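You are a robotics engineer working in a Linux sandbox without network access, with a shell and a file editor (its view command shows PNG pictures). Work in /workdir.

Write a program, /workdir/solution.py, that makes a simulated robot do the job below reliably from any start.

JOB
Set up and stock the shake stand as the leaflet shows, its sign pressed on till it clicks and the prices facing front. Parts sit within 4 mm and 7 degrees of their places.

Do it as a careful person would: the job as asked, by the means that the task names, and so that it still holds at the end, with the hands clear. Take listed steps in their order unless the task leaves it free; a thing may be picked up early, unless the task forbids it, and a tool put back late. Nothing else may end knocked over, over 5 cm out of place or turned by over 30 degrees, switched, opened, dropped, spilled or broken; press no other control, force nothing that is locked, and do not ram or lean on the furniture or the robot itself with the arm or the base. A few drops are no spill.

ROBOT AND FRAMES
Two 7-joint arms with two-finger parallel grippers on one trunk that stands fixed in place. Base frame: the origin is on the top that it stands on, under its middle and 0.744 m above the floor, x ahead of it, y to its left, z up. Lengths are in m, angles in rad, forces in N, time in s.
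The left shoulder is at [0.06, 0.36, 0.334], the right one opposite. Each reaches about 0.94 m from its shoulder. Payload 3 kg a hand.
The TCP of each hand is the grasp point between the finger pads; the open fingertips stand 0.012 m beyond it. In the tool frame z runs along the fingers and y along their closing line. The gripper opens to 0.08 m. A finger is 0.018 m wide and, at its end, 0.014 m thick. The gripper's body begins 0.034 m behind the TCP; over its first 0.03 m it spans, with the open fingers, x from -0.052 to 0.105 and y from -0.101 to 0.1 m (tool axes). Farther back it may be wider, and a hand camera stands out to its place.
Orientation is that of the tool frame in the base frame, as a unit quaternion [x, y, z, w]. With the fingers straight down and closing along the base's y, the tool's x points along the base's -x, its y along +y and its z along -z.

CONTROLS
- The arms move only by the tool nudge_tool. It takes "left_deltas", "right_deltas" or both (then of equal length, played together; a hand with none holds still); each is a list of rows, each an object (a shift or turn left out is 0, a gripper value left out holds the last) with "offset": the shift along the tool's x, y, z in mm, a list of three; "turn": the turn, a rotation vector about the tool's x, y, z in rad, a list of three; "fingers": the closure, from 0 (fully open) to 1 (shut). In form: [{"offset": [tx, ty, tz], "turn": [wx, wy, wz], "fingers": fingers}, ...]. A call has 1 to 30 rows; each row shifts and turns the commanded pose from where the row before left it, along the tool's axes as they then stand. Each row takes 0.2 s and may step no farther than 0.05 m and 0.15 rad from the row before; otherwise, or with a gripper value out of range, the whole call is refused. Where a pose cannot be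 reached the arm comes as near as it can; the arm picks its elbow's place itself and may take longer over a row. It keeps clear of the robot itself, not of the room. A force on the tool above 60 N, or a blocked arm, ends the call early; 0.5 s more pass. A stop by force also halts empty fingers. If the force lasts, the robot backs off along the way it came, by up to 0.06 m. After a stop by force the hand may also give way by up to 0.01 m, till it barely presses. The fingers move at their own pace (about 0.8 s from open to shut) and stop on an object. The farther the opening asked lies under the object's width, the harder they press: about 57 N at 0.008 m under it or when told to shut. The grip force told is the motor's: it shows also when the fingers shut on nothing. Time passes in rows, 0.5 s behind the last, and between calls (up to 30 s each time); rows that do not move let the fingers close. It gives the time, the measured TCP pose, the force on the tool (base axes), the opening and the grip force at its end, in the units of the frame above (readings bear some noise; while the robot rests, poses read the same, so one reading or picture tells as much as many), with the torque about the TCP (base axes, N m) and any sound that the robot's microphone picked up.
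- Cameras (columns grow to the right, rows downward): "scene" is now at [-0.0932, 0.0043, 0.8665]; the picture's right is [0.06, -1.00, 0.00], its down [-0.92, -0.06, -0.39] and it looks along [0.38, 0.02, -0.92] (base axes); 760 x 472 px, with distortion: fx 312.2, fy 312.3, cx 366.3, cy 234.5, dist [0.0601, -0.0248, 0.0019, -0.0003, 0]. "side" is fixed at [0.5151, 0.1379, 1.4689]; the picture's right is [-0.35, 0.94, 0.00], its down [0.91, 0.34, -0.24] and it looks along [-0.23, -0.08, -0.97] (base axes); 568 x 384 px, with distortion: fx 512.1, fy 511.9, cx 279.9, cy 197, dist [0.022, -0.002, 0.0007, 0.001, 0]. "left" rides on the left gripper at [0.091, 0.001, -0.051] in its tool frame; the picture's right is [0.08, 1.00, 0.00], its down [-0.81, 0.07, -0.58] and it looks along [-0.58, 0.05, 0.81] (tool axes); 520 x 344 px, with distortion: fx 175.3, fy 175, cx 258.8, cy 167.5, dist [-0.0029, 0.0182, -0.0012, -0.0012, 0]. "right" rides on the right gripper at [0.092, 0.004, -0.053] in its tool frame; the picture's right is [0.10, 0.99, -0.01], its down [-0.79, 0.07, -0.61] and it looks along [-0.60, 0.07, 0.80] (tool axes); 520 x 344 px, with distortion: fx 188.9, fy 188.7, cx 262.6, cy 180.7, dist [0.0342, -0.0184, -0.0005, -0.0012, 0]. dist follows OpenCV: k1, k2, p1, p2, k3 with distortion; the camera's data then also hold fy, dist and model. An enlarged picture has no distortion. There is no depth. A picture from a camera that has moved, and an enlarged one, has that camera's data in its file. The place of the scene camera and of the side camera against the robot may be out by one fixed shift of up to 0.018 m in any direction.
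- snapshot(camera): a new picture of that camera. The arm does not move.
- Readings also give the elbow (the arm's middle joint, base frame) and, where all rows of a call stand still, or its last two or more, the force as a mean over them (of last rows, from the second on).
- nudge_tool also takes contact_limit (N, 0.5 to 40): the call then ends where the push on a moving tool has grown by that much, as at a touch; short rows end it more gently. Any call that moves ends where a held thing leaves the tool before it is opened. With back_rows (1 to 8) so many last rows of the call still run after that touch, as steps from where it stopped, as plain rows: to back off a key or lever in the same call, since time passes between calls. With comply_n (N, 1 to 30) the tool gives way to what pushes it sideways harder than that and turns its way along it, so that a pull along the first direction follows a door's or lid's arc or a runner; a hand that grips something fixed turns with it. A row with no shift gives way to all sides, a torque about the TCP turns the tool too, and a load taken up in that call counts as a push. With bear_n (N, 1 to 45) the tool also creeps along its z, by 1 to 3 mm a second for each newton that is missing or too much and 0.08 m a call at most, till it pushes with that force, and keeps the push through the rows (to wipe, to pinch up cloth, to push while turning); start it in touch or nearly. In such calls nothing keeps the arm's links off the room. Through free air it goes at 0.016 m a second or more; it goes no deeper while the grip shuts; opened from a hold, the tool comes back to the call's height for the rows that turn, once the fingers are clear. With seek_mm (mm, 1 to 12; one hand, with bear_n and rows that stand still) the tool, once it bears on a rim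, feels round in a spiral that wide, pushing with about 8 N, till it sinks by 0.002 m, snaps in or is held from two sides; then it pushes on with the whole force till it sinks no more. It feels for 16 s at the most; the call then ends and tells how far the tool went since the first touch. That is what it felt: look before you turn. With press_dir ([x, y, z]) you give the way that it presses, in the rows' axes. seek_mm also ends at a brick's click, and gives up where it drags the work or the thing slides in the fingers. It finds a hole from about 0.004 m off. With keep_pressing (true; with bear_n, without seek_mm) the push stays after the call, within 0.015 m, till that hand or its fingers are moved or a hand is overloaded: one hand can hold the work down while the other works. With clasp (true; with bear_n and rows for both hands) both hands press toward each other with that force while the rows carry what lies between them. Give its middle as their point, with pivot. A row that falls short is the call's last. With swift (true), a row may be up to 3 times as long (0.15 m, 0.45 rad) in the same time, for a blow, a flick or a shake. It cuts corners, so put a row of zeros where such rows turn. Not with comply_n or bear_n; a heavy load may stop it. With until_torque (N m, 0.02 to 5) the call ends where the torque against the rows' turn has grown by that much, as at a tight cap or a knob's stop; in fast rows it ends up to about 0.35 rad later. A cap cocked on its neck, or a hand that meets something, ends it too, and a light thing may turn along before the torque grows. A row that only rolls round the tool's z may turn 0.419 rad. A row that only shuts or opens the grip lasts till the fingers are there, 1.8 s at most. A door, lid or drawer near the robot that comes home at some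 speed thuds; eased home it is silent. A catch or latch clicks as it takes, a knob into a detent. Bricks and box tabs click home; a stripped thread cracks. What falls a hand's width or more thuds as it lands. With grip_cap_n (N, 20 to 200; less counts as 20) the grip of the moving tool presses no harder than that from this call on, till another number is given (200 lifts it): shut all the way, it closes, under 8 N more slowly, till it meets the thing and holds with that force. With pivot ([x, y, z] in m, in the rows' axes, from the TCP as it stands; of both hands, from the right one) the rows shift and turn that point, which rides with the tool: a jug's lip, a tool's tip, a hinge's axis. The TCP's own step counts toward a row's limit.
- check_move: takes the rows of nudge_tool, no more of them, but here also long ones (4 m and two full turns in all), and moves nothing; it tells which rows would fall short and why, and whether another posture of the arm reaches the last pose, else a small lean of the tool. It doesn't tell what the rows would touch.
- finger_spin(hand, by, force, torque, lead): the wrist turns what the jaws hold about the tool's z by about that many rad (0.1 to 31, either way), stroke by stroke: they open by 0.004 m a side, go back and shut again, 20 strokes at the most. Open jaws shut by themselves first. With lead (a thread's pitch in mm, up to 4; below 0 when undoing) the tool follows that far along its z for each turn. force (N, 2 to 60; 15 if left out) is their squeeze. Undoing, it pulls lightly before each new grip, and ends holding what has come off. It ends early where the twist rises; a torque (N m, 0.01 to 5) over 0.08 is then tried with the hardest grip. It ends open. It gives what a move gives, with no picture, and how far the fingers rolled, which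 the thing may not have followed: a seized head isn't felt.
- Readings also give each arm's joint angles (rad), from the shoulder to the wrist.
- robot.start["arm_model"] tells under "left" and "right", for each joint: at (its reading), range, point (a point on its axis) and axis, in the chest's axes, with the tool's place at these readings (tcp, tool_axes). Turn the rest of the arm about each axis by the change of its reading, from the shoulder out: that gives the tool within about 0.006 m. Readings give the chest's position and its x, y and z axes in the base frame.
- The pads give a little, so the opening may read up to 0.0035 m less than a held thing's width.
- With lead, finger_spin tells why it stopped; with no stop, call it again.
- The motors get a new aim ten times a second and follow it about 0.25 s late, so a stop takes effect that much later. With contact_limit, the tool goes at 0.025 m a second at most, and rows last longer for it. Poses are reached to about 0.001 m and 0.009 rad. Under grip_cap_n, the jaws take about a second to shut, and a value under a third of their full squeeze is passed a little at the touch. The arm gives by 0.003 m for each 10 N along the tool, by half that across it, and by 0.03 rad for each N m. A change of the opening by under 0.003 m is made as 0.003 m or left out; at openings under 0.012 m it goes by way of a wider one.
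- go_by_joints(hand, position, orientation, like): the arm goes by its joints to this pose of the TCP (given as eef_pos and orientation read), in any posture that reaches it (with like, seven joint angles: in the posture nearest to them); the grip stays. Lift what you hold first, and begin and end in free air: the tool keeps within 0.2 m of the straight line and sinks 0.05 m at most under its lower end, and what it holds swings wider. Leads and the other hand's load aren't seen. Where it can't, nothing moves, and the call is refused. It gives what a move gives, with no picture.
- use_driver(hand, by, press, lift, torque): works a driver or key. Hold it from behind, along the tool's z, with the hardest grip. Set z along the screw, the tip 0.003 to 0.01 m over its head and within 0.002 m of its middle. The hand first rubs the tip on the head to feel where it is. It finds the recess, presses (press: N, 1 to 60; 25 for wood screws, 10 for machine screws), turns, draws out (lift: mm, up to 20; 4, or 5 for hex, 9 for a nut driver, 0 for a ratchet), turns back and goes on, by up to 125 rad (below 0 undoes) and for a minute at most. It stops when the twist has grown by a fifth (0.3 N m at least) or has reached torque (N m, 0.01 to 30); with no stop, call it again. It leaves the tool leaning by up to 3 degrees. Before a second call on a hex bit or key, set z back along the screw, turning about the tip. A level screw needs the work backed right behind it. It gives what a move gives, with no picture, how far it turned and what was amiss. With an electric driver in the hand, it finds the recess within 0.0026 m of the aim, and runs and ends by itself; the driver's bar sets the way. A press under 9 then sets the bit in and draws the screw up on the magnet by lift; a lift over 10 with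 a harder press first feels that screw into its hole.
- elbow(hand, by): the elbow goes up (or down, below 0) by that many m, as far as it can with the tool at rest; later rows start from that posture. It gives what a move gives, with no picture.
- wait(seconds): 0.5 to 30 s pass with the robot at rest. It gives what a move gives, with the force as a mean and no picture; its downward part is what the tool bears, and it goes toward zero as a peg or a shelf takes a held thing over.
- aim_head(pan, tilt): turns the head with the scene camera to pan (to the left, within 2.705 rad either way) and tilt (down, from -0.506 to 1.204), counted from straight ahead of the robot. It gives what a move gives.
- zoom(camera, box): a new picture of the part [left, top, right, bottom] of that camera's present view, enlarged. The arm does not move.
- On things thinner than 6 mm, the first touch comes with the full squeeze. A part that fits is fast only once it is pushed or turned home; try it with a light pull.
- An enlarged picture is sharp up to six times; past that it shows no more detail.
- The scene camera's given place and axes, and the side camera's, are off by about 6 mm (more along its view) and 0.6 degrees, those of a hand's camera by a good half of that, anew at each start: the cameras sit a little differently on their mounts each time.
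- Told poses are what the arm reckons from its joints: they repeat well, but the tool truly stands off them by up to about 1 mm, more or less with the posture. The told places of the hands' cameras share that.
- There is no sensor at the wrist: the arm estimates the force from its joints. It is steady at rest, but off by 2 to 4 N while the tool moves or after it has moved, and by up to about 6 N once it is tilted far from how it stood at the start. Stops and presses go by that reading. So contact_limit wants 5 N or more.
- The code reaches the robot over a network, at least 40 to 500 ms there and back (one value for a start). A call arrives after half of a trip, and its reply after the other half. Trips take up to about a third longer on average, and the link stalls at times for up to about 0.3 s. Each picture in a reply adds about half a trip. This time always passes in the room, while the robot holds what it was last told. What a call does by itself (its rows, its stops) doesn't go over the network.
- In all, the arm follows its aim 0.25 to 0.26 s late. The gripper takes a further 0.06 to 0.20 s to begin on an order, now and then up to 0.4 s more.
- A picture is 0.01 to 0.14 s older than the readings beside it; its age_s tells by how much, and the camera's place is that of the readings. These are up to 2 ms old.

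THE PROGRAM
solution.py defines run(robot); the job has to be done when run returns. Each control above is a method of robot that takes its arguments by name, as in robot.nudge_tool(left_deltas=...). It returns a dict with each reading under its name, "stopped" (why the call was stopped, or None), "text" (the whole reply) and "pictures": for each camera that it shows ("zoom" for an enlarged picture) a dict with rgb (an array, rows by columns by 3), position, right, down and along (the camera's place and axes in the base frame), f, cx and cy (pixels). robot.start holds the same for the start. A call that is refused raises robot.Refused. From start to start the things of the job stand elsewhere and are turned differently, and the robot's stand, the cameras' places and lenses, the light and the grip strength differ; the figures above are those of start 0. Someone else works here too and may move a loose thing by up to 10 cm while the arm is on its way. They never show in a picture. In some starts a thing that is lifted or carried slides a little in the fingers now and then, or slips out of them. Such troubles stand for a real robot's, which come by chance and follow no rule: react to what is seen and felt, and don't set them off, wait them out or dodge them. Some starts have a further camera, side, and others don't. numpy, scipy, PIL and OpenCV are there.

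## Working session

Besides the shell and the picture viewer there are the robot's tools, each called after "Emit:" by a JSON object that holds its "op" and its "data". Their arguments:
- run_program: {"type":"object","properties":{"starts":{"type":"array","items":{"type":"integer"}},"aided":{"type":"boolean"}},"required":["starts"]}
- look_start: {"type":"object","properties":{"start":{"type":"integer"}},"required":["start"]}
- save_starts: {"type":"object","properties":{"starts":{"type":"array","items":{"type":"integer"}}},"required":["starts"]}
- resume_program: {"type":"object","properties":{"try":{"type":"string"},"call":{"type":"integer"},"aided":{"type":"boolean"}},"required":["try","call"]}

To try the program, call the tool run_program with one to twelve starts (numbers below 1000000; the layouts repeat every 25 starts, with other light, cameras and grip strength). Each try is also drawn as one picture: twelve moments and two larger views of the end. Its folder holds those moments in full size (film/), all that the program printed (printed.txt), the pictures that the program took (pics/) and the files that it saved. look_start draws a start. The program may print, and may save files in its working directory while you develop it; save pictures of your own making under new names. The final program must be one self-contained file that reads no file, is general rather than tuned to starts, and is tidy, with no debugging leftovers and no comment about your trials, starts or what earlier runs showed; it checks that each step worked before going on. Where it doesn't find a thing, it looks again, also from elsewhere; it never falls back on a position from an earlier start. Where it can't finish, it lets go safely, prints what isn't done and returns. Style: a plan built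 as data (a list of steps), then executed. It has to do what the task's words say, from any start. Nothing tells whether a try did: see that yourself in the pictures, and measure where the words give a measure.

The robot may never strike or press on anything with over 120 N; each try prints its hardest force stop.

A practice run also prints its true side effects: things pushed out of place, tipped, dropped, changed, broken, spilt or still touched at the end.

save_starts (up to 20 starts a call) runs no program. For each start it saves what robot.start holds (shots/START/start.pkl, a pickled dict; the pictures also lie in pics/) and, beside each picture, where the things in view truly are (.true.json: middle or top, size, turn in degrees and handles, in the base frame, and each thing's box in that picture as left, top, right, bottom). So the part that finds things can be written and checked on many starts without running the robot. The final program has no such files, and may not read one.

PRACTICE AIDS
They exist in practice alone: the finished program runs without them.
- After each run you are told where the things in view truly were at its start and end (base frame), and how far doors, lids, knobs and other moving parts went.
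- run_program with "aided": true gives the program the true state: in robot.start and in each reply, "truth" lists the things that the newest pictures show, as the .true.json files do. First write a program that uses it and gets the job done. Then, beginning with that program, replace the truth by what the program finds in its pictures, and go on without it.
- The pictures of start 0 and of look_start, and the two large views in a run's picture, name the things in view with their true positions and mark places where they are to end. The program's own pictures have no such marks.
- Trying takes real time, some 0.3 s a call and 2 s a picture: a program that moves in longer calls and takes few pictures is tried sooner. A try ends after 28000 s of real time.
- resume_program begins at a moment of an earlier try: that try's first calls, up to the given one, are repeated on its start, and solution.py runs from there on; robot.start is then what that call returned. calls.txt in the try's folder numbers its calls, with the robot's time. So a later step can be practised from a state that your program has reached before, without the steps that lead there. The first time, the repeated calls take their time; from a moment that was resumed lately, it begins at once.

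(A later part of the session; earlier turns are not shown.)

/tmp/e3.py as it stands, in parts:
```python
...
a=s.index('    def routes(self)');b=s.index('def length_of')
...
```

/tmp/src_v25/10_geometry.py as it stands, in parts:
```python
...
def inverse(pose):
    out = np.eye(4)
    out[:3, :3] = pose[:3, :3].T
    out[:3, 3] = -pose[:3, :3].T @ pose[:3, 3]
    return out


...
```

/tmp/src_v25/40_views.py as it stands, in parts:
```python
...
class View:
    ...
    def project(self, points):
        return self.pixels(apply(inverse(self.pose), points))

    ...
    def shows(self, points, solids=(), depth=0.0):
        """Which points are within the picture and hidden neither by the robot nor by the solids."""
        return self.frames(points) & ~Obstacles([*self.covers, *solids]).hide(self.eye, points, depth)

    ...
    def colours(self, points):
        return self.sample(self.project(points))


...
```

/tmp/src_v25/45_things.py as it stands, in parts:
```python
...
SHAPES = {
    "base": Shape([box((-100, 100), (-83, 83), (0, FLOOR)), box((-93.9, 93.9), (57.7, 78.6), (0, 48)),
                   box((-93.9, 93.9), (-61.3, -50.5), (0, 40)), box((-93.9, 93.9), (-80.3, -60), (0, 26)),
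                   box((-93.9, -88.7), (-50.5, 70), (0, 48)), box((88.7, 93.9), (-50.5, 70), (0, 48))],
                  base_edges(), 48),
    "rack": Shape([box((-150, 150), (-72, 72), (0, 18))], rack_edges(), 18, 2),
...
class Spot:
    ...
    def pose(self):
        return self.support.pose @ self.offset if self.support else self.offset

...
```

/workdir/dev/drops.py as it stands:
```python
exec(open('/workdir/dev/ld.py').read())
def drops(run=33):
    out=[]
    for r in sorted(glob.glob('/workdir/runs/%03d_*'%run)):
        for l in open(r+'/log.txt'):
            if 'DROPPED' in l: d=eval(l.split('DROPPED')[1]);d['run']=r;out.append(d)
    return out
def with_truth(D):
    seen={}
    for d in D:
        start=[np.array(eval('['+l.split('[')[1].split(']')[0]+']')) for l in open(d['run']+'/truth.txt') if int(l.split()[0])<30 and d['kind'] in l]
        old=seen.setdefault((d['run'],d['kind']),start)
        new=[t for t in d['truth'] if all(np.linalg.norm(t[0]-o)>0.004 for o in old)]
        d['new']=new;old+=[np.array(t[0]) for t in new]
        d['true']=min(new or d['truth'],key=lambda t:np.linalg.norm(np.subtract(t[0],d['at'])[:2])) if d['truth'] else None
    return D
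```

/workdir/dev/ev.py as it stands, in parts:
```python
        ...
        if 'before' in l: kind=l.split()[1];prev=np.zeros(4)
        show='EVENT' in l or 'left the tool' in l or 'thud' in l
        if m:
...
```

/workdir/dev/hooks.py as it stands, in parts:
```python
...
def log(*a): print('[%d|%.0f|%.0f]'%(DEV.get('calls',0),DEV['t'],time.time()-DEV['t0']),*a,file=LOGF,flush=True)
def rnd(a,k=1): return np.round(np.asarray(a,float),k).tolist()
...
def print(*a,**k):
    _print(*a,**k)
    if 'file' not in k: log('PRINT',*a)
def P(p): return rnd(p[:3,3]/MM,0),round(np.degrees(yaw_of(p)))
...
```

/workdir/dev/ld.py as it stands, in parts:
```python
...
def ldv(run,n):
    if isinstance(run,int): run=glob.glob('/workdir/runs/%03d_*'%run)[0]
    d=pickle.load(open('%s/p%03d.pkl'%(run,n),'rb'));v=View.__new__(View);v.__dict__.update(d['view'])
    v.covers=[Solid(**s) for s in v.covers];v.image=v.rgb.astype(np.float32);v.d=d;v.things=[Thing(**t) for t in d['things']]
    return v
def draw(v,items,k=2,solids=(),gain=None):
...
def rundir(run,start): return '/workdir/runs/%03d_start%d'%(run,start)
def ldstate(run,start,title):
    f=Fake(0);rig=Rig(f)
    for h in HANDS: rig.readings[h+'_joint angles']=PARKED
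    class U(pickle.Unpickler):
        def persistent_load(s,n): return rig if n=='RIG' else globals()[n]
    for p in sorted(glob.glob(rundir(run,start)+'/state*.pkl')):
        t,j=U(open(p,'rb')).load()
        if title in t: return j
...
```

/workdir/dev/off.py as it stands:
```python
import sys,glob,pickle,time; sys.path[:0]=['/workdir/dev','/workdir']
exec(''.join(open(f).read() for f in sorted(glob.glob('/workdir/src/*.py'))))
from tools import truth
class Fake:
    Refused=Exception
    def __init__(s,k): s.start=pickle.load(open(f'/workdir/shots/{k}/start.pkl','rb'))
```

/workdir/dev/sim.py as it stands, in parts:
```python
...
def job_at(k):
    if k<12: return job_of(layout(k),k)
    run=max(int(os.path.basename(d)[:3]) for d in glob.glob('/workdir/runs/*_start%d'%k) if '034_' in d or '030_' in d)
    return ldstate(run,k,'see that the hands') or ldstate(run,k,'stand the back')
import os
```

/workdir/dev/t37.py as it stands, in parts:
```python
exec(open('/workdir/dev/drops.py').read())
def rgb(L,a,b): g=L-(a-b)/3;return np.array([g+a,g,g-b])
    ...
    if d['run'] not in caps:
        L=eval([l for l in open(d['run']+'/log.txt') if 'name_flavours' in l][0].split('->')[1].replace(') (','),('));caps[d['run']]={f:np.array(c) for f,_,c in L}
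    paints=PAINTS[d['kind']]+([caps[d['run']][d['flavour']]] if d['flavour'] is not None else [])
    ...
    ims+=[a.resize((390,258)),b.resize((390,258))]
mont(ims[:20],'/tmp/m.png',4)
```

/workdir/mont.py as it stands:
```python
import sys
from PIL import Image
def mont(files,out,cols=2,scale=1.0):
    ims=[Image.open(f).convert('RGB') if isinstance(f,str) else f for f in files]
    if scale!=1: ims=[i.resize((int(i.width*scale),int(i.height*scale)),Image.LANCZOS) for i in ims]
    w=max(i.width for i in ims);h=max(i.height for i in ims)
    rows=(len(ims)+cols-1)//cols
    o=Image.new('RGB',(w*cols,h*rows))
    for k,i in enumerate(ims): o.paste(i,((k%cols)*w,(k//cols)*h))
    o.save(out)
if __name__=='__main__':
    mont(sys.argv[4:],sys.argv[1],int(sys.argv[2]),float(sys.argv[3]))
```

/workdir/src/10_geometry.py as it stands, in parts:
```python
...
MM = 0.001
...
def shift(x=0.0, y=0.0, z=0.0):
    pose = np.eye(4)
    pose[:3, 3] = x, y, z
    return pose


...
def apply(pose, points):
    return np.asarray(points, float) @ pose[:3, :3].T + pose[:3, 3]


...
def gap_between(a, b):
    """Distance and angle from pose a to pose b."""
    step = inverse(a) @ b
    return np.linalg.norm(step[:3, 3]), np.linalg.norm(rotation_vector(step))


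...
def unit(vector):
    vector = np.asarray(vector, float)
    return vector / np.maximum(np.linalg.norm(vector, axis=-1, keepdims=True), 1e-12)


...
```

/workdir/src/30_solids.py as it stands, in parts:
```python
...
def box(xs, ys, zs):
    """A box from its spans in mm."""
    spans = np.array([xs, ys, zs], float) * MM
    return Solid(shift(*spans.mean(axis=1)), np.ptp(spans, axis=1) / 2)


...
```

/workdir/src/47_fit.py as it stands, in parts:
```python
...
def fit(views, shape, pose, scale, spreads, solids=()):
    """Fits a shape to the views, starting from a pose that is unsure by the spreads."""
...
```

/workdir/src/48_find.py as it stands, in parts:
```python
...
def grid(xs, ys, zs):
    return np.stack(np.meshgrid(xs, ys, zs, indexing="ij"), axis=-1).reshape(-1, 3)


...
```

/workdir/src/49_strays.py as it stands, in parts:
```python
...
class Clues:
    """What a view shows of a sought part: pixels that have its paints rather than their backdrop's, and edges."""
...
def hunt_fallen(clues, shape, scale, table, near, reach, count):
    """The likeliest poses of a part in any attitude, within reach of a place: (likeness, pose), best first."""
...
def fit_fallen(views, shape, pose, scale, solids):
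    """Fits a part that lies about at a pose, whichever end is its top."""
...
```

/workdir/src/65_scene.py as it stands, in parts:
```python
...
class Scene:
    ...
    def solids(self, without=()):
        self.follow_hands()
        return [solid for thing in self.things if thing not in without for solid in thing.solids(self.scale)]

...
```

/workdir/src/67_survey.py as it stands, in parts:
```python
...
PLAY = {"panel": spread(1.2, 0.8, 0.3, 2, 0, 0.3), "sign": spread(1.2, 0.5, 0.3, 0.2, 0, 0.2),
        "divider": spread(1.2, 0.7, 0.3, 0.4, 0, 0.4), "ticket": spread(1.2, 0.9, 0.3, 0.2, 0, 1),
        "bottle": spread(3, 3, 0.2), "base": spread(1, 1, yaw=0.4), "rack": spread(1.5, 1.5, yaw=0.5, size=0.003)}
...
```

```bash
cd /workdir && cat > dev/t38.py <<'E'
exec(open('/workdir/dev/drops.py').read())
import re
def rgb(L,a,b): g=L-(a-b)/3;return np.array([g+a,g,g-b])
PAINTS={'sign':[rgb(-.3,-.3,.75)],'divider':[rgb(.35,-.05,-.03)],'bottle':[rgb(.3,-.05,-.03)],'ticket':[]}
ims=[]
for run,k,kind,true in((34,19,'bottle',[0.173,-0.087,0.014]),(34,21,'divider',[0.239,-0.181,0.049]),(34,59,'sign',[0.479,0.382,-0.005]),(31,42,'bottle',None),(31,33,'ticket',None)):
    r=rundir(run,k);txt=open(r+'/log.txt').read();n=int(re.findall(r'measure %s \[(\d+)'%kind,txt.split('left the tool')[0])[-1])
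    v0=ldv(r,n);part=min([t for t in v0.things if t.kind==kind],key=lambda t:np.linalg.norm(v0.project((t.pose@shift(z=.03))[:3,3])-v0.size/2))
    V=[v for v in (ldv(r,m) for m in range(n+1,n+8)) if v.lens.any()][:4];v=V[0];s=v.d['scale']
    things=[t for t in v.things if gap_between(t.pose,part.pose)[0]>0.005 or t.kind!=kind]
    L=eval([l for l in txt.split('\n') if 'name_flavours' in l][0].split('->')[1].replace(') (','),('));caps={f:np.array(c) for f,_,c in L}
    paints=PAINTS[kind]+([caps[part.flavour]] if part.flavour is not None else [])
    sol=lambda f:[x for t in things if f(t.kind) for x in t.solids(s)]
    sc=ldstate(run,k,'stand the back').scene
    C=[Clues(x,paints,[[box((140,600),(-420,550),(-50,10))],sol(lambda k:k=='rack'),sol(lambda k:k=='base')],sol(lambda k:k not in('rack','base'))+sc.furniture) for x in V]
    R=hunt_fallen(C,SHAPES[kind],s,v.d['table'],part.pose[:3,3],0.6,4);h=SHAPES[kind].height*s*MM/2
    F=[fit_fallen(V,SHAPES[kind],p,s,sol(lambda k:True)) for a,p in R]
    print(k,kind,true,P(part.pose),['%.2f/%.2f/%.2f %s t%.0f'%(a,f.share,f.firmness,rnd((f.pose@shift(z=h))[:3,3],3),np.degrees(np.arccos(f.pose[2,2]))) for (a,p),f in zip(R,F)])
    j=np.argmin([np.linalg.norm(x.eye-F[0].pose[:3,3]) for x in V])
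    ims+=[draw(V[j],[(SHAPES[kind],f.pose,s) for f in F],1)]
    if k==21: ims+=[Image.fromarray(np.uint8(128+127*C[j].paint))]
mont(ims,'/tmp/m.png',3)
E
OMP_NUM_THREADS=1 python dev/t38.py 2>&1 | tr -d "'"
```

```text
19 bottle [0.173, -0.087, 0.014] ([168.0, -28.0], 0) [0.65/0.93/0.92 [0.171, -0.089, 0.014] t90, 0.22/0.00/0.00 [-0.016, -0.002, 0.035] t69, 0.17/0.29/0.26 [-0.058, -0.047, 0.032] t87, 0.16/0.42/0.32 [0.216, -0.417, 0.001] t92]
21 divider [0.239, -0.181, 0.049] ([513.0, 156.0], -25) [1.03/0.84/0.74 [0.366, 0.485, 0.003] t86, 0.97/0.74/0.38 [0.442, 0.481, 0.003] t94, 0.77/0.74/0.27 [0.496, 0.478, 0.004] t86]
59 sign [0.479, 0.382, -0.005] ([312.0, 388.0], -89) [1.05/0.80/0.78 [0.477, 0.38, -0.006] t90, 0.58/0.48/0.14 [0.458, 0.339, 0.001] t52, 0.57/0.57/0.43 [-0.005, 0.276, 0.028] t97, 0.53/0.00/0.00 [-0.044, 0.38, 0.019] t102]
Traceback (most recent call last):
  File "/workdir/dev/t38.py", line 14, in <module>
    sc=ldstate(run,k,stand the back).scene
       ^^^^^^^^^^^^^^^^^^^^^^^^^^^^^^^^^^^^^
AttributeError: NoneType object has no attribute scene
```

View /tmp/m.png

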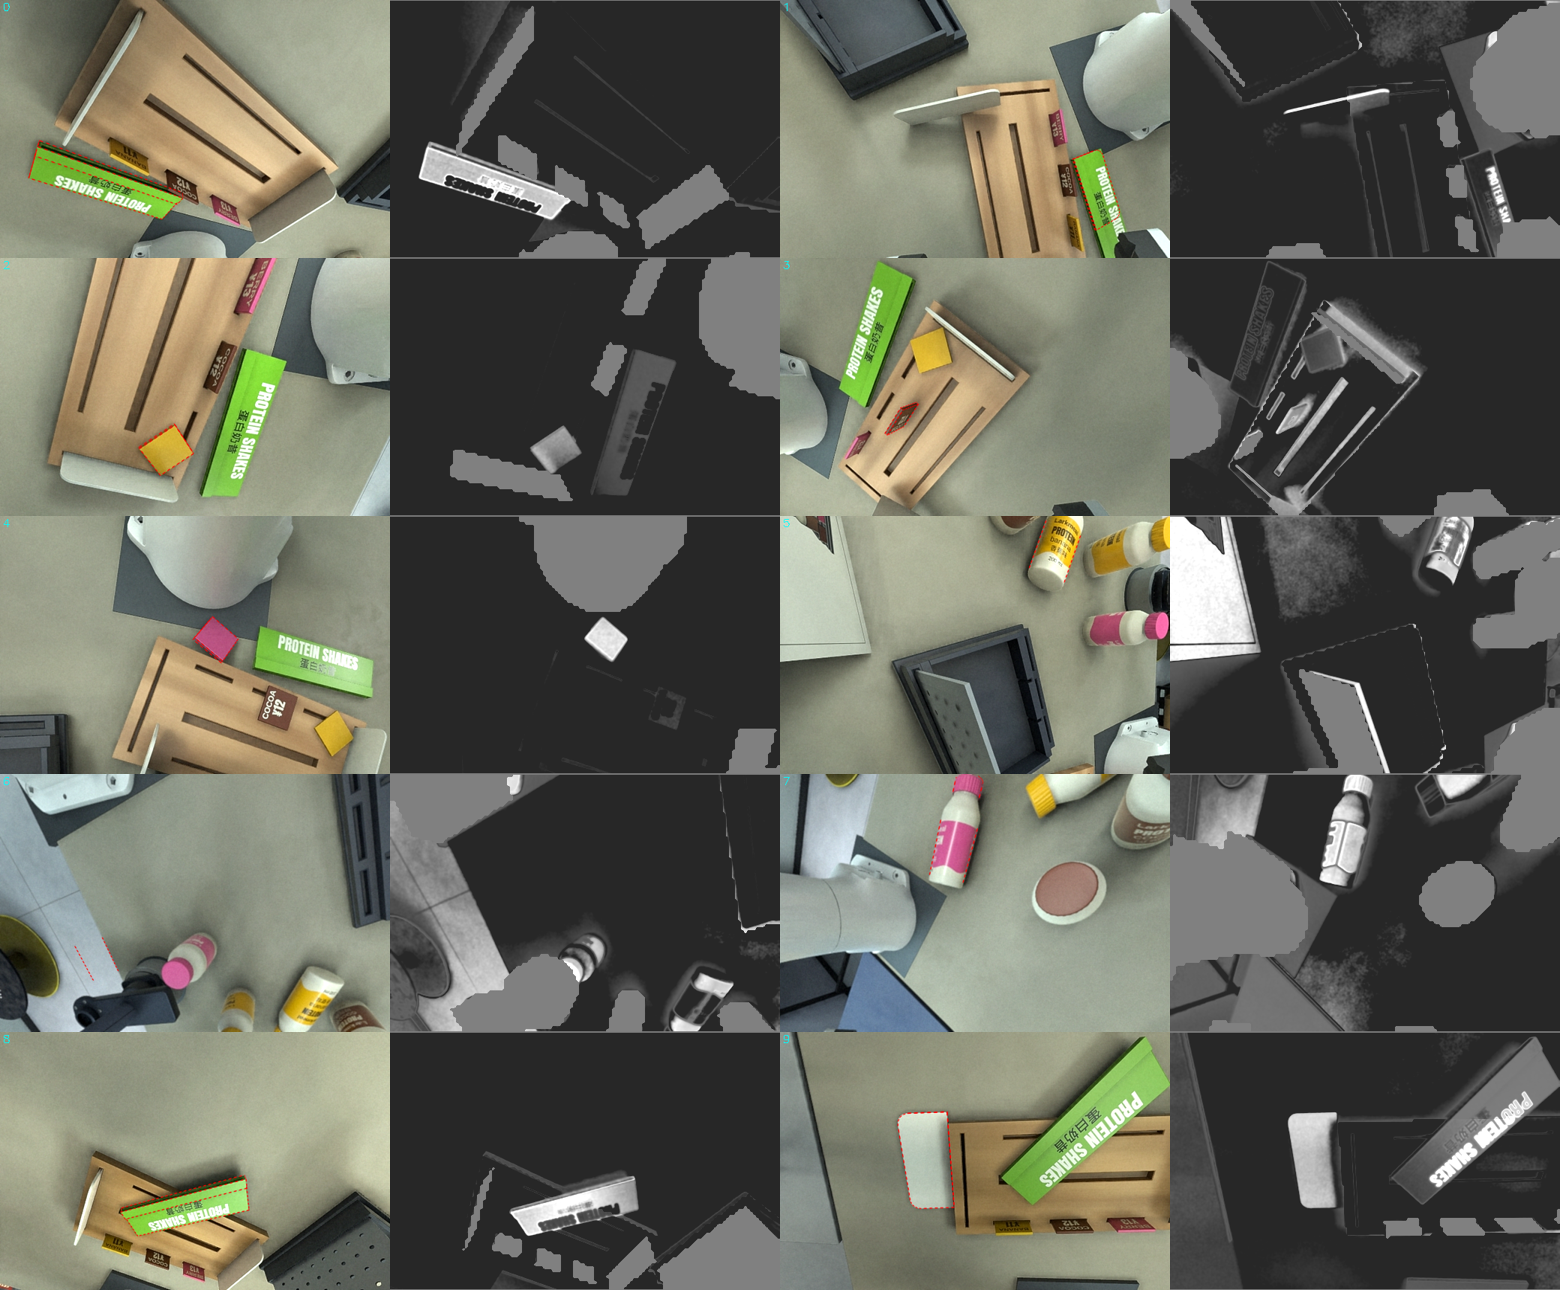

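```bash
cd /workdir && cat > /tmp/a.py <<'E'
exec(open('/workdir/dev/ld.py').read())
import re
F=MM*grid(np.linspace(-18,18,37),[0],np.linspace(15,37,12)).reshape(37,12,3);R=[]
for r in sorted(glob.glob('/workdir/runs/03[014]_*')):
    for m in re.finditer(r'measure ticket \[(\d+)\] True',open(r+'/log.txt').read()):
        v=ldv(r,int(m[1]));s=v.d['scale'];T=[t for t in v.things if t.kind=='ticket']
        t=min(T,key=lambda t:np.linalg.norm(v.project((t.pose@shift(z=.02))[:3,3])-v.size/2))
        sol=[x for o in v.things if o is not t for x in o.solids(s)]
        p=fit([v],t.shape,t.pose,s,PLAY['ticket'],sol).pose;e=apply(inverse(p),v.eye);side=np.sign(e[1])
        face=apply(p@shift(y=2*MM*side),s*F)
        if v.shows(face.reshape(-1,3),sol).mean()<0.9: continue
        sh=np.log((cv2.GaussianBlur(v.colours(face),(3,3),0)+8).mean(axis=2));a=np.abs(sh[2:]-sh[:-2])
        R.append((a[8:-8,1:6].mean(),a[:,8:].mean(),abs(unit(e)[1]),*a.mean(axis=0)))
R=np.array(R);pr=R[:,1]>0.03
print(len(R),pr.sum());print('rows',rnd(R[pr,3:].mean(0),3))
for name,x in(('printed',R[pr]),('blank',R[~pr])): print(name,'price',rnd(np.percentile(x[:,0],[0,2,10,50,90,98,100]),3),'name',rnd(np.percentile(x[:,1],[0,2,10,50,90,98,100]),3),'ratio',rnd(np.percentile(x[:,1]/x[:,0],[0,2,50,100]),2),'slant',rnd(np.percentile(x[:,2],[0,10,50]),2))
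print(rnd(R[(R[:,0]>0.02)&(R[:,0]<0.06),:3],3))
E
OMP_NUM_THREADS=1 python /tmp/a.py | cut -c1-900
```

```text
244 187
rows [0.195, 0.194, 0.2, 0.202, 0.174, 0.149, 0.113, 0.073, 0.088, 0.147, 0.169, 0.179]
printed price [0.024, 0.033, 0.152, 0.307, 0.388, 0.419, 0.425] name [0.031, 0.036, 0.102, 0.127, 0.235, 0.295, 0.319] ratio [0.26, 0.28, 0.59, 1.53] slant [0.0, 0.38, 0.43]
blank price [0.007, 0.008, 0.009, 0.014, 0.029, 0.082, 0.112] name [0.006, 0.008, 0.01, 0.015, 0.024, 0.026, 0.029] ratio [0.08, 0.3, 0.95, 1.87] slant [0.01, 0.03, 0.15]
[[0.032, 0.032, 0.105], [0.029, 0.024, 0.063], [0.027, 0.021, 0.01], [0.02, 0.02, 0.05], [0.024, 0.036, 0.029], [0.022, 0.023, 0.018], [0.025, 0.032, 0.026], [0.06, 0.025, 0.041], [0.029, 0.02, 0.037], [0.023, 0.026, 0.18], [0.033, 0.041, 0.059], [0.025, 0.038, 0.002], [0.025, 0.025, 0.084], [0.023, 0.019, 0.556], [0.035, 0.029, 0.067], [0.058, 0.068, 0.022], [0.048, 0.024, 0.04], [0.025, 0.024, 0.06]]
```

```bash
cd /workdir; wc -l src/*.py; cat /tmp/t23.out | grep -v '^ ' | tail -40; grep -n XXX /tmp/t23.out | head
```

```text
    86 src/10_geometry.py
   128 src/20_arm.py
   130 src/30_solids.py
   125 src/40_views.py
   156 src/45_things.py
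   140 src/47_fit.py
   106 src/48_find.py
   123 src/49_strays.py
   102 src/50_rig.py
   186 src/60_motion.py
   207 src/65_scene.py
   255 src/67_survey.py
   213 src/70_grasps.py
    61 src/75_stand.py
   119 src/77_room.py
   233 src/80_handling.py
   190 src/90_plan.py
  2560 total
20 ([527.0, 75.0], 96) -> [[-75.0, 15.0]] [([423.0, -84.0], [400.0, -160.0]), ('left', [-35.0, 67.0], np.float64(4.7))] 174s
19 ([352.0, 153.0], -80) -> [] [] 41s
21 ([241.0, -214.0], 87) -> [] [] 52s
23 ([472.0, -32.0], -162) -> [] [] 42s
0 ([211.0, 8.0], 61) -> [] [] 61s
1 ([378.0, 145.0], -81) -> [] [] 76s
2 ([374.0, 146.0], -8) -> [] [] 51s
```

```bash
cd /workdir; cat src/90_plan.py src/80_handling.py
```

```text
# ---------------------------------------------------------------------------
# The job
# ---------------------------------------------------------------------------

TRIES = 5
RACK_STEP = 0.033
WITHIN = 0.003, np.radians(5)
SHOVABLE = 0.008, np.radians(12)
ASKEW = spread(4, 4, 5, 5, 5, 4)


class Job:
    """The actions that the plan's steps name."""

    def __init__(self, robot):
        self.rig = Rig(robot)
        self.scene = Scene(self.rig)
        self.survey = Survey(self.scene)
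        self.handler = Handler(self.scene)

    def draw_in_hands(self):
        for hand in HANDS:
            self.rig.glide(hand, shift(-0.14, 0, 0.08) @ self.rig.pose(hand), speed=0.2)

    def find_leaflet(self):
        self.survey.seek("the leaflet", self.survey.find_leaflet)

    def find_base(self):
        self.survey.find_base()
        self.survey.calibrate()

    def read_leaflet(self):
        self.survey.read_leaflet()

    def find_parts(self):
        self.survey.find_rack()
        self.survey.seek("the bottles", self.survey.find_bottles)

    def read_tickets(self):
        self.survey.read_tickets()

    def make_room(self, *seats):
        """If the hands cannot get at all the seats, drags the base to where they can; bottles in its way go first."""
        scene, route = self.scene, route_to_better_place(self.scene, seats)
        room = swept_room(scene, route)
        while move := next_clearing(scene, room):
            self.handler.bring(move)
        for offset in scene.the("base").pose[:3, 3] + route[1:]:
            self.drag(scene.the("base"), offset - scene.the("base").pose[:3, 3])

    def free_tickets(self):
        """If the tickets stand too close to the robot to be taken, drags the rack a little away by the sign."""
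        scene, emptied = self.scene, self.scene.imagined("sign", "divider")
        if not all(within_reach(emptied, ticket, ticket.spot, 4.5) for ticket in emptied.every("ticket")):
            across = scene.the("rack").pose[:3, 1]
            step = RACK_STEP * np.sign(across[0]) * across
            if Slideway(scene, scene.the("rack")).is_free(0 * step, step):
                self.drag(scene.the("sign"), step)

    def drag(self, part, step):
        lowest = part.stack[0]
        goal = shift(*step) @ lowest.pose
        self.handler.drag(best_drag(self.scene, part, step))
        if not self.survey.locate(lowest, lowest.pose):
            raise Missing(f"the {lowest.kind} is not where it was dragged to")
        if gap_between(lowest.pose, goal)[0] > 0.015:
            raise Trouble(f"the {lowest.kind} did not come along")

    def fill(self, seat):
        """Brings a fitting part to a seat, and sees that it sits there."""
        scene, views = self.scene, []
        for _ in range(4):
            if self.sits(seat, views):
                return
            parts, spot = seat.parts(scene), seat.spot(scene)
            if parts[0].seat and (seat.kind == "sign" or all(np.less(miss_of(scene, parts[0]), SHOVABLE))):
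                move = best_move(scene, parts[0], as_it_stands(parts[0]), spot)
                if not move:
                    raise NoWay(f"no hand can set the {seat.name} right")
                self.handler.shove(move)
            else:
                move = next_move(scene, parts, spot)
                self.handler.bring(move)
            if move.spot is spot:
                seat.settle(scene, move.part)
                views = [] if seat.kind in ("panel", "sign") else [scene.picture(move.hand, scene.points(move.part))]
        raise Trouble(f"the {seat.name} does not sit in its place")

    def sits(self, seat, views):
        """Whether a seat holds its part just right; looks from two sides unless the views show that it does."""
        scene, part = self.scene, seat.parts(self.scene)[0]
        if not part.seat:
            return False
        if not (scene.measure(part, views, PLAY[part.kind]) and all(np.less(miss_of(scene, part), WITHIN))):
            part.pose = part.spot.pose
            views = self.side_views(part)
            for thing in part.stack[1:]:
                if not any(scene.measure(thing, views, spreads) for spreads in (PLAY[thing.kind], ASKEW)):
                    raise Missing(f"the {thing.kind} is not in its place")
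        return part.clicked == part.spot.clips and all(np.less(miss_of(scene, part), WITHIN))

    def side_views(self, *parts):
        """Views of parts in the stand from its left and from its right, from where the base is measured too."""
        scene, base, views, base_views = self.scene, self.scene.the("base"), [], []
        for azimuths in ((-65, -35, 35, 65), (-115, -145, 145, 115)):
            ways = directions(azimuths, (45, 65), base.pose)
            views.append(scene.look_at(scene.points(*parts), ways, 0.27, scene.solids(parts)))
            base_views.append(scene.picture(views[-1].camera, scene.points(base)))
        if not scene.measure(base, base_views, PLAY["base"], 0.5):
            raise Missing("the base is no longer where it was")
        return views

    def check(self, *seats):
        """Looks the finished stand over, and sets right what has shifted."""
        self.survey.read_tickets()
        views = self.side_views(*[seat.parts(self.scene)[0] for seat in seats])
        self.scene.measure(self.scene.the("panel"), views, PLAY["panel"])
        for seat in seats:
            if not self.sits(seat, views):
                self.fill(seat)

    def clear_hands(self):
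        for hand in HANDS:
            self.scene.travel(hand, PARKED)

    def recover(self):
        """Gets back to a known table and empty hands."""
        self.handler.note_losses()
        self.survey.look_again()
        for hand in list(self.scene.held):
            self.handler.put_away(hand)

    def give_up(self):
        """Sets down what is still held, and takes the hands clear."""
        self.handler.note_losses()
        for release in (self.handler.put_away, self.handler.set_down_below):
            for hand in list(self.scene.held):
                with suppress(Trouble):
                    release(hand)
        with suppress(Trouble):
            self.clear_hands()


@dataclass
class Step:
    title: str
    action: object
    arguments: tuple = ()


def make_plan():
    panel, sign, *others = seats = stand_seats()
    return [Step("draw the hands in", Job.draw_in_hands),
            Step("find the leaflet", Job.find_leaflet),
            Step("find the base", Job.find_base),
            Step("read the leaflet", Job.read_leaflet),
            Step("find the parts and the bottles", Job.find_parts),
            Step("read the price tickets", Job.read_tickets),
            Step("see that the hands can get at the base", Job.make_room, seats),
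            Step("stand the back panel in the base", Job.fill, (panel,)),
            Step("see that the hands can get at the tickets", Job.free_tickets),
            Step("press the sign on till it clicks", Job.fill, (sign,)),
            *[Step(f"put in the {seat.name}", Job.fill, (seat,)) for seat in others],
            Step("check the stand", Job.check, [seat for seat in seats if seat.kind not in ("panel", "divider")]),
            Step("take the hands clear", Job.clear_hands)]


def carry_out(job, step):
    """Does a step, and tries it again after any trouble; tells whether it is done."""
    for failures in range(TRIES):
        try:
            if failures:
                job.recover()
            step.action(job, *step.arguments)
            return True
        except Trouble as trouble:
            print(f"{step.title}: {trouble}")
    return False


def run(robot):
    job, plan = Job(robot), make_plan()
    for number, step in enumerate(plan):
        if not carry_out(job, step):
            job.give_up()
            print(f"Not done: {'; '.join(later.title for later in plan[number:])}.")
            return
    print("The stand is set up and stocked.")


# ---------------------------------------------------------------------------
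# Taking, carrying and setting down
# ---------------------------------------------------------------------------

TOUCH = 8.0
DRAG = 40.0

# How a part may sit in the fingers after a good grip, and after it has slid in them.
SNUG = {"ticket": spread(0.2, 0.25, 0.5, 0.3, 0, 0), "bottle": spread(0.8, 0.3, 0.5, 0.2, 0.4, 0),
        **dict.fromkeys(("panel", "sign", "divider"), spread(1.5, 0.25, 0.5, 0.1, 0.3, 0.1))}
SLID = {"ticket": spread(0.3, 4, 6, 8, 0.3, 0.3),
        **dict.fromkeys(("panel", "sign", "divider", "bottle"), spread(5, 0.5, 7, 0.2, 4, 0.2))}

# Sideways offsets of the tries to feel a part into a mouth.
PROBES = sorted(1.3 * MM * grid([0, 1, -1], [0, 1, -1], [0]), key=np.linalg.norm)


class Handler:
    """Carries out moves, and checks each stage by sight and touch."""

    def __init__(self, scene):
        self.scene, self.rig = scene, scene.rig

    def grasp(self, move):
        """Sees where the part stands and closes the fingers on it; gives the way out."""
        scene, rig, hand, part, grip = self.scene, self.rig, move.hand, move.part, move.grip
        expected = part.pose
        part.tried += (hand, grip.pose),
        scene.stand_at(hand, move.taking.joints)
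        self.check_place(hand, *part.stack[:-1][:1], part)
        if gap_between(expected, part.pose)[0] > 0.008:
            raise Missing(f"the {part.kind} has been moved")
        tool = part.pose @ move.taking.turn @ grip.pose
        way = [shift(*offset) @ tool for offset in move.taking.offsets]
        rig.set_opening(hand, grip.opening)
        rig.glide(hand, *way[::-1], tool, contact_limit=TOUCH)
        if gap_between(rig.pose(hand), tool)[0] < 0.003:
            rig.set_opening(hand, 0)
        if not self.holds(hand, grip):
            rig.set_opening(hand, max(grip.opening, rig.opening(hand)))
            self.draw_back(hand, way)
            raise Missing(f"the fingers did not get the {part.kind}")
        slip = inverse(tool) @ rig.pose(hand)
        pose = grip.pose @ shift(slip[0, 3], 0, slip[2, 3]) @ turn(y=rotation_vector(slip)[1])
        scene.held[hand], rig.sounds = (part, replace(grip, pose=pose)), ""
        part.origin = part.spot if part.support else Spot(part.pose)
        part.spot = None
        return way

    def take(self, move):
        way = self.grasp(move)
        move.part.seat = None
        if self.rig.glide(move.hand, way[0], speed=0.04):
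            self.rig.glide(move.hand, *way[1:], speed=0.08)
        self.expect_held(move.hand)

    def bring(self, move):
        self.take(move)
        self.set_down(move.hand, move.spot)

    def drag(self, move):
        """Drags a part over the table with whatever it stands in. The heavy base slides only if its side is raised."""
        scene, rig, hand, part = self.scene, self.rig, move.hand, move.part
        spot, lowest = part.spot, part.stack[0]
        way, start = self.grasp(move), rig.pose(hand)
        del scene.held[hand]
        part.spot = spot
        raised = shift(z=0.008 * (part is lowest)) @ start
        rig.glide(hand, raised, speed=0.01)
        rig.glide(hand, shift(*(move.spot.pose - part.pose)[:2, 3]) @ raised, contact_limit=DRAG)
        change = shift(*(rig.pose(hand) - start)[:2, 3])
        rig.glide(hand, change @ start, speed=0.01)
        scene.correct(lowest, change @ lowest.pose)
        rig.set_opening(hand, move.grip.release)
        self.draw_back(hand, [change @ pose for pose in way])

    def shove(self, move):
        """Eases a seated part off its floor, sets it right and lets go of it."""
        way, start = self.grasp(move), self.rig.pose(move.hand)
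        if move.spot.clips and not move.part.clicked:
            self.press_home(move.hand, move.spot)
        self.shift_to(move.hand, move.spot)
        change = self.rig.pose(move.hand) @ inverse(start)
        self.let_go(move.hand, move.spot)
        self.draw_back(move.hand, [change @ pose for pose in way])

    def shift_to(self, hand, spot):
        scene, start, (part, grip) = self.scene, self.rig.pose(hand), self.scene.held[hand]
        tool = min((spot.ideal @ own_turn @ grip.pose for own_turn in part.shape.symmetries()),
                   key=lambda pose: gap_between(start, pose)[1])
        self.rig.glide(hand, shift(z=0.002) @ start, speed=0.02)
        self.rig.glide(hand, shift(z=0.002) @ tool, contact_limit=1.5 * TOUCH)
        self.rig.glide(hand, shift(z=-0.003) @ self.rig.aims[hand], contact_limit=TOUCH)
        if spot.clips:
            scene.correct(spot.support, spot.support.spot.ideal)

    def let_go(self, hand, spot):
        part, grip = self.scene.held.pop(hand)
        self.rig.set_opening(hand, grip.release)
        part.pose, part.spot = spot.pose, spot

    def draw_back(self, hand, way):
        height = self.rig.pose(hand)[2, 3]
        self.rig.glide(hand, *[pose for pose in way[:-1] if pose[2, 3] > height], way[-1], speed=0.06)

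    def holds(self, hand, grip):
        return -min(0.0035, 0.6 * grip.width) < self.rig.opening(hand) - grip.width < 0.0035

    def expect_held(self, hand):
        part, grip = self.scene.held[hand]
        if not self.holds(hand, grip):
            raise Trouble(f"the {part.kind} slipped out of the fingers")

    def note_losses(self):
        """A part that has slipped out is taken to be where it came from, till it is looked for."""
        for hand, (part, grip) in list(self.scene.held.items()):
            if not self.holds(hand, grip):
                del self.scene.held[hand]
                part.pose, part.spot = part.origin.pose, part.origin

    def carry(self, hand, spot):
        """Takes the held part to where the way in to the spot begins."""
        part, grip = self.scene.held[hand]
        approach = best_approach(working_space(self.scene, hand, part, grip), spot, part.shape.symmetries(),
                                 grip, grip.release, self.rig.joints(hand), least_gap=0.5 * MM)
        if not approach:
            raise NoWay(f"the {part.kind} cannot be set down as it is held")
        self.scene.stand_at(hand, approach.joints)
        self.expect_held(hand)
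        return approach

    def sits_as_taken(self, hand):
        """Measures the held part with the hand's own camera; tells whether it has kept its place in the fingers."""
        scene, (part, _) = self.scene, self.scene.held[hand]
        view, expected = scene.picture(hand, scene.points(part)), part.pose
        return scene.measure(part, [view], SNUG[part.kind], 0.65, 0.4) and gap_between(expected, part.pose)[0] < 0.003

    def measure_hold(self, hand):
        """Measures the held part with both cameras, the other hand's from the side."""
        scene, (part, _) = self.scene, self.scene.held[hand]
        views = [scene.picture(hand, scene.points(part), 0.025)]
        with suppress(NoWay):
            ways = directions((55, 90, 125, -55, -90, -125), (15, 35), self.rig.pose(hand))
            views.append(scene.look_at(scene.points(part), ways, 0.3, scene.solids([part]), 0.025))
        scene.measure(part, views[-1:], SLID[part.kind])
        scene.measure(part, views, SLID[part.kind] / 3)

    def set_down(self, hand, spot):
        """Brings the held part down on a spot, lets go of it there and draws back."""
        scene, rig, (part, _) = self.scene, self.rig, self.scene.held[hand]
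        approach = self.carry(hand, spot)
        for failures in range(3):
            if not self.sits_as_taken(hand) or failures:
                self.measure_hold(hand)
                approach = self.carry(hand, spot)
            if spot.support:
                self.check_place(hand, spot.support.stack[0])
            tool = spot.pose @ approach.turn @ scene.held[hand][1].pose
            way = [shift(*offset) @ tool for offset in approach.offsets]
            down = self.lower(hand, spot, tool, way)
            self.expect_held(hand)
            if down:
                if spot.clips:
                    self.press_home(hand, spot)
                    self.shift_to(hand, spot)
                self.let_go(hand, spot)
                return self.draw_back(hand, [shift(*offset) @ rig.aims[hand] for offset in approach.offsets])
            self.draw_back(hand, way)
        raise Trouble(f"the {part.kind} does not go into its place")

    def check_place(self, hand, *things):
        """Measures things from where the hand now is, or else from elsewhere; the hand ends where it was."""
        scene, joints = self.scene, self.rig.joints(hand)
        for thing in things:
            points, play = scene.points(thing), (PLAY[thing.kind], 0.6 if thing.spot else 0.5)
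            if not scene.measure(thing, [scene.picture(hand, points)], *play):
                view = scene.look_at(points, directions(OBLIQUE, (40, 60), thing.pose), 0.3, scene.solids([thing]))
                if not scene.measure(thing, [view], *play):
                    raise Missing(f"the {thing.kind} is no longer where it was")
        scene.stand_at(hand, joints)

    def lower(self, hand, spot, tool, way):
        """Goes down a way and feels for the spot's mouth; tells whether the part got in."""
        rig = self.rig
        if not rig.glide(hand, *way[::-1], contact_limit=1.5 * TOUCH):
            if rig.readings["stopped"]:
                return False
            self.draw_back(hand, way)
            raise NoWay(f"the {hand} arm does not get there")
        trim = blend(np.eye(4), inverse(rig.pose(hand)) @ way[0], 0.8)
        for probe in PROBES:
            aside = shift(*spot.pose[:3, :3] @ probe)
            if self.sink(hand, aside @ way[0] @ trim, aside @ tool @ trim, 0.004 * spot.clips):
                return True
            rig.glide(hand, aside @ way[0] @ trim, speed=0.04)
        return False

    def sink(self, hand, mouth, tool, beyond):
        """Goes down from a mouth by touch; tells whether the part got well into it."""
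        rig = self.rig
        rig.glide(hand, mouth, shift(z=-beyond) @ tool, contact_limit=TOUCH, speed=0.025)
        depth, before = mouth[2, 3] - tool[2, 3] - 0.003, np.inf
        while 0.002 < (height := rig.pose(hand)[2, 3] - tool[2, 3]) < before - 0.0008:
            rig.glide(hand, shift(z=-height) @ rig.pose(hand), contact_limit=TOUCH, speed=0.025)
            before = height
        return height < 0.45 * depth

    def press_home(self, hand, spot):
        """Presses the sign down, each time harder, till it clicks; but only if it is held near its middle."""
        rig, (sign, grip) = self.rig, self.scene.held[hand]
        for force in (16, 26, 36, 45) if abs(grip.pose[0, 3]) < 0.035 else ():
            if "snap" in rig.sounds or rig.pose(hand)[2, 3] < (spot.pose @ grip.pose)[2, 3] - 0.005:
                break
            rig.nudge(hand, [{}] * 8, bear_n=force, press_dir=(-rig.pose(hand)[2, :3]).tolist())
            rig.aims[hand] = rig.pose(hand)
        sign.clicked = "snap" in rig.sounds

    def put_away(self, hand):
        """Sets the held part down wherever it can rest."""
        part, _ = self.scene.held[hand]
        for spot in resting_spots(self.scene, part):
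            with suppress(NoWay):
                return self.set_down(hand, spot)
        self.set_down(hand, part.origin)

    def set_down_below(self, hand):
        """Lowers the held part onto whatever is under it, and lets go."""
        above = self.rig.pose(hand)
        self.rig.glide(hand, shift(z=self.scene.table - above[2, 3]) @ above, contact_limit=TOUCH)
        self.let_go(hand, Spot(self.rig.pose(hand) @ inverse(self.scene.held[hand][1].pose)))
        self.draw_back(hand, [above])
```

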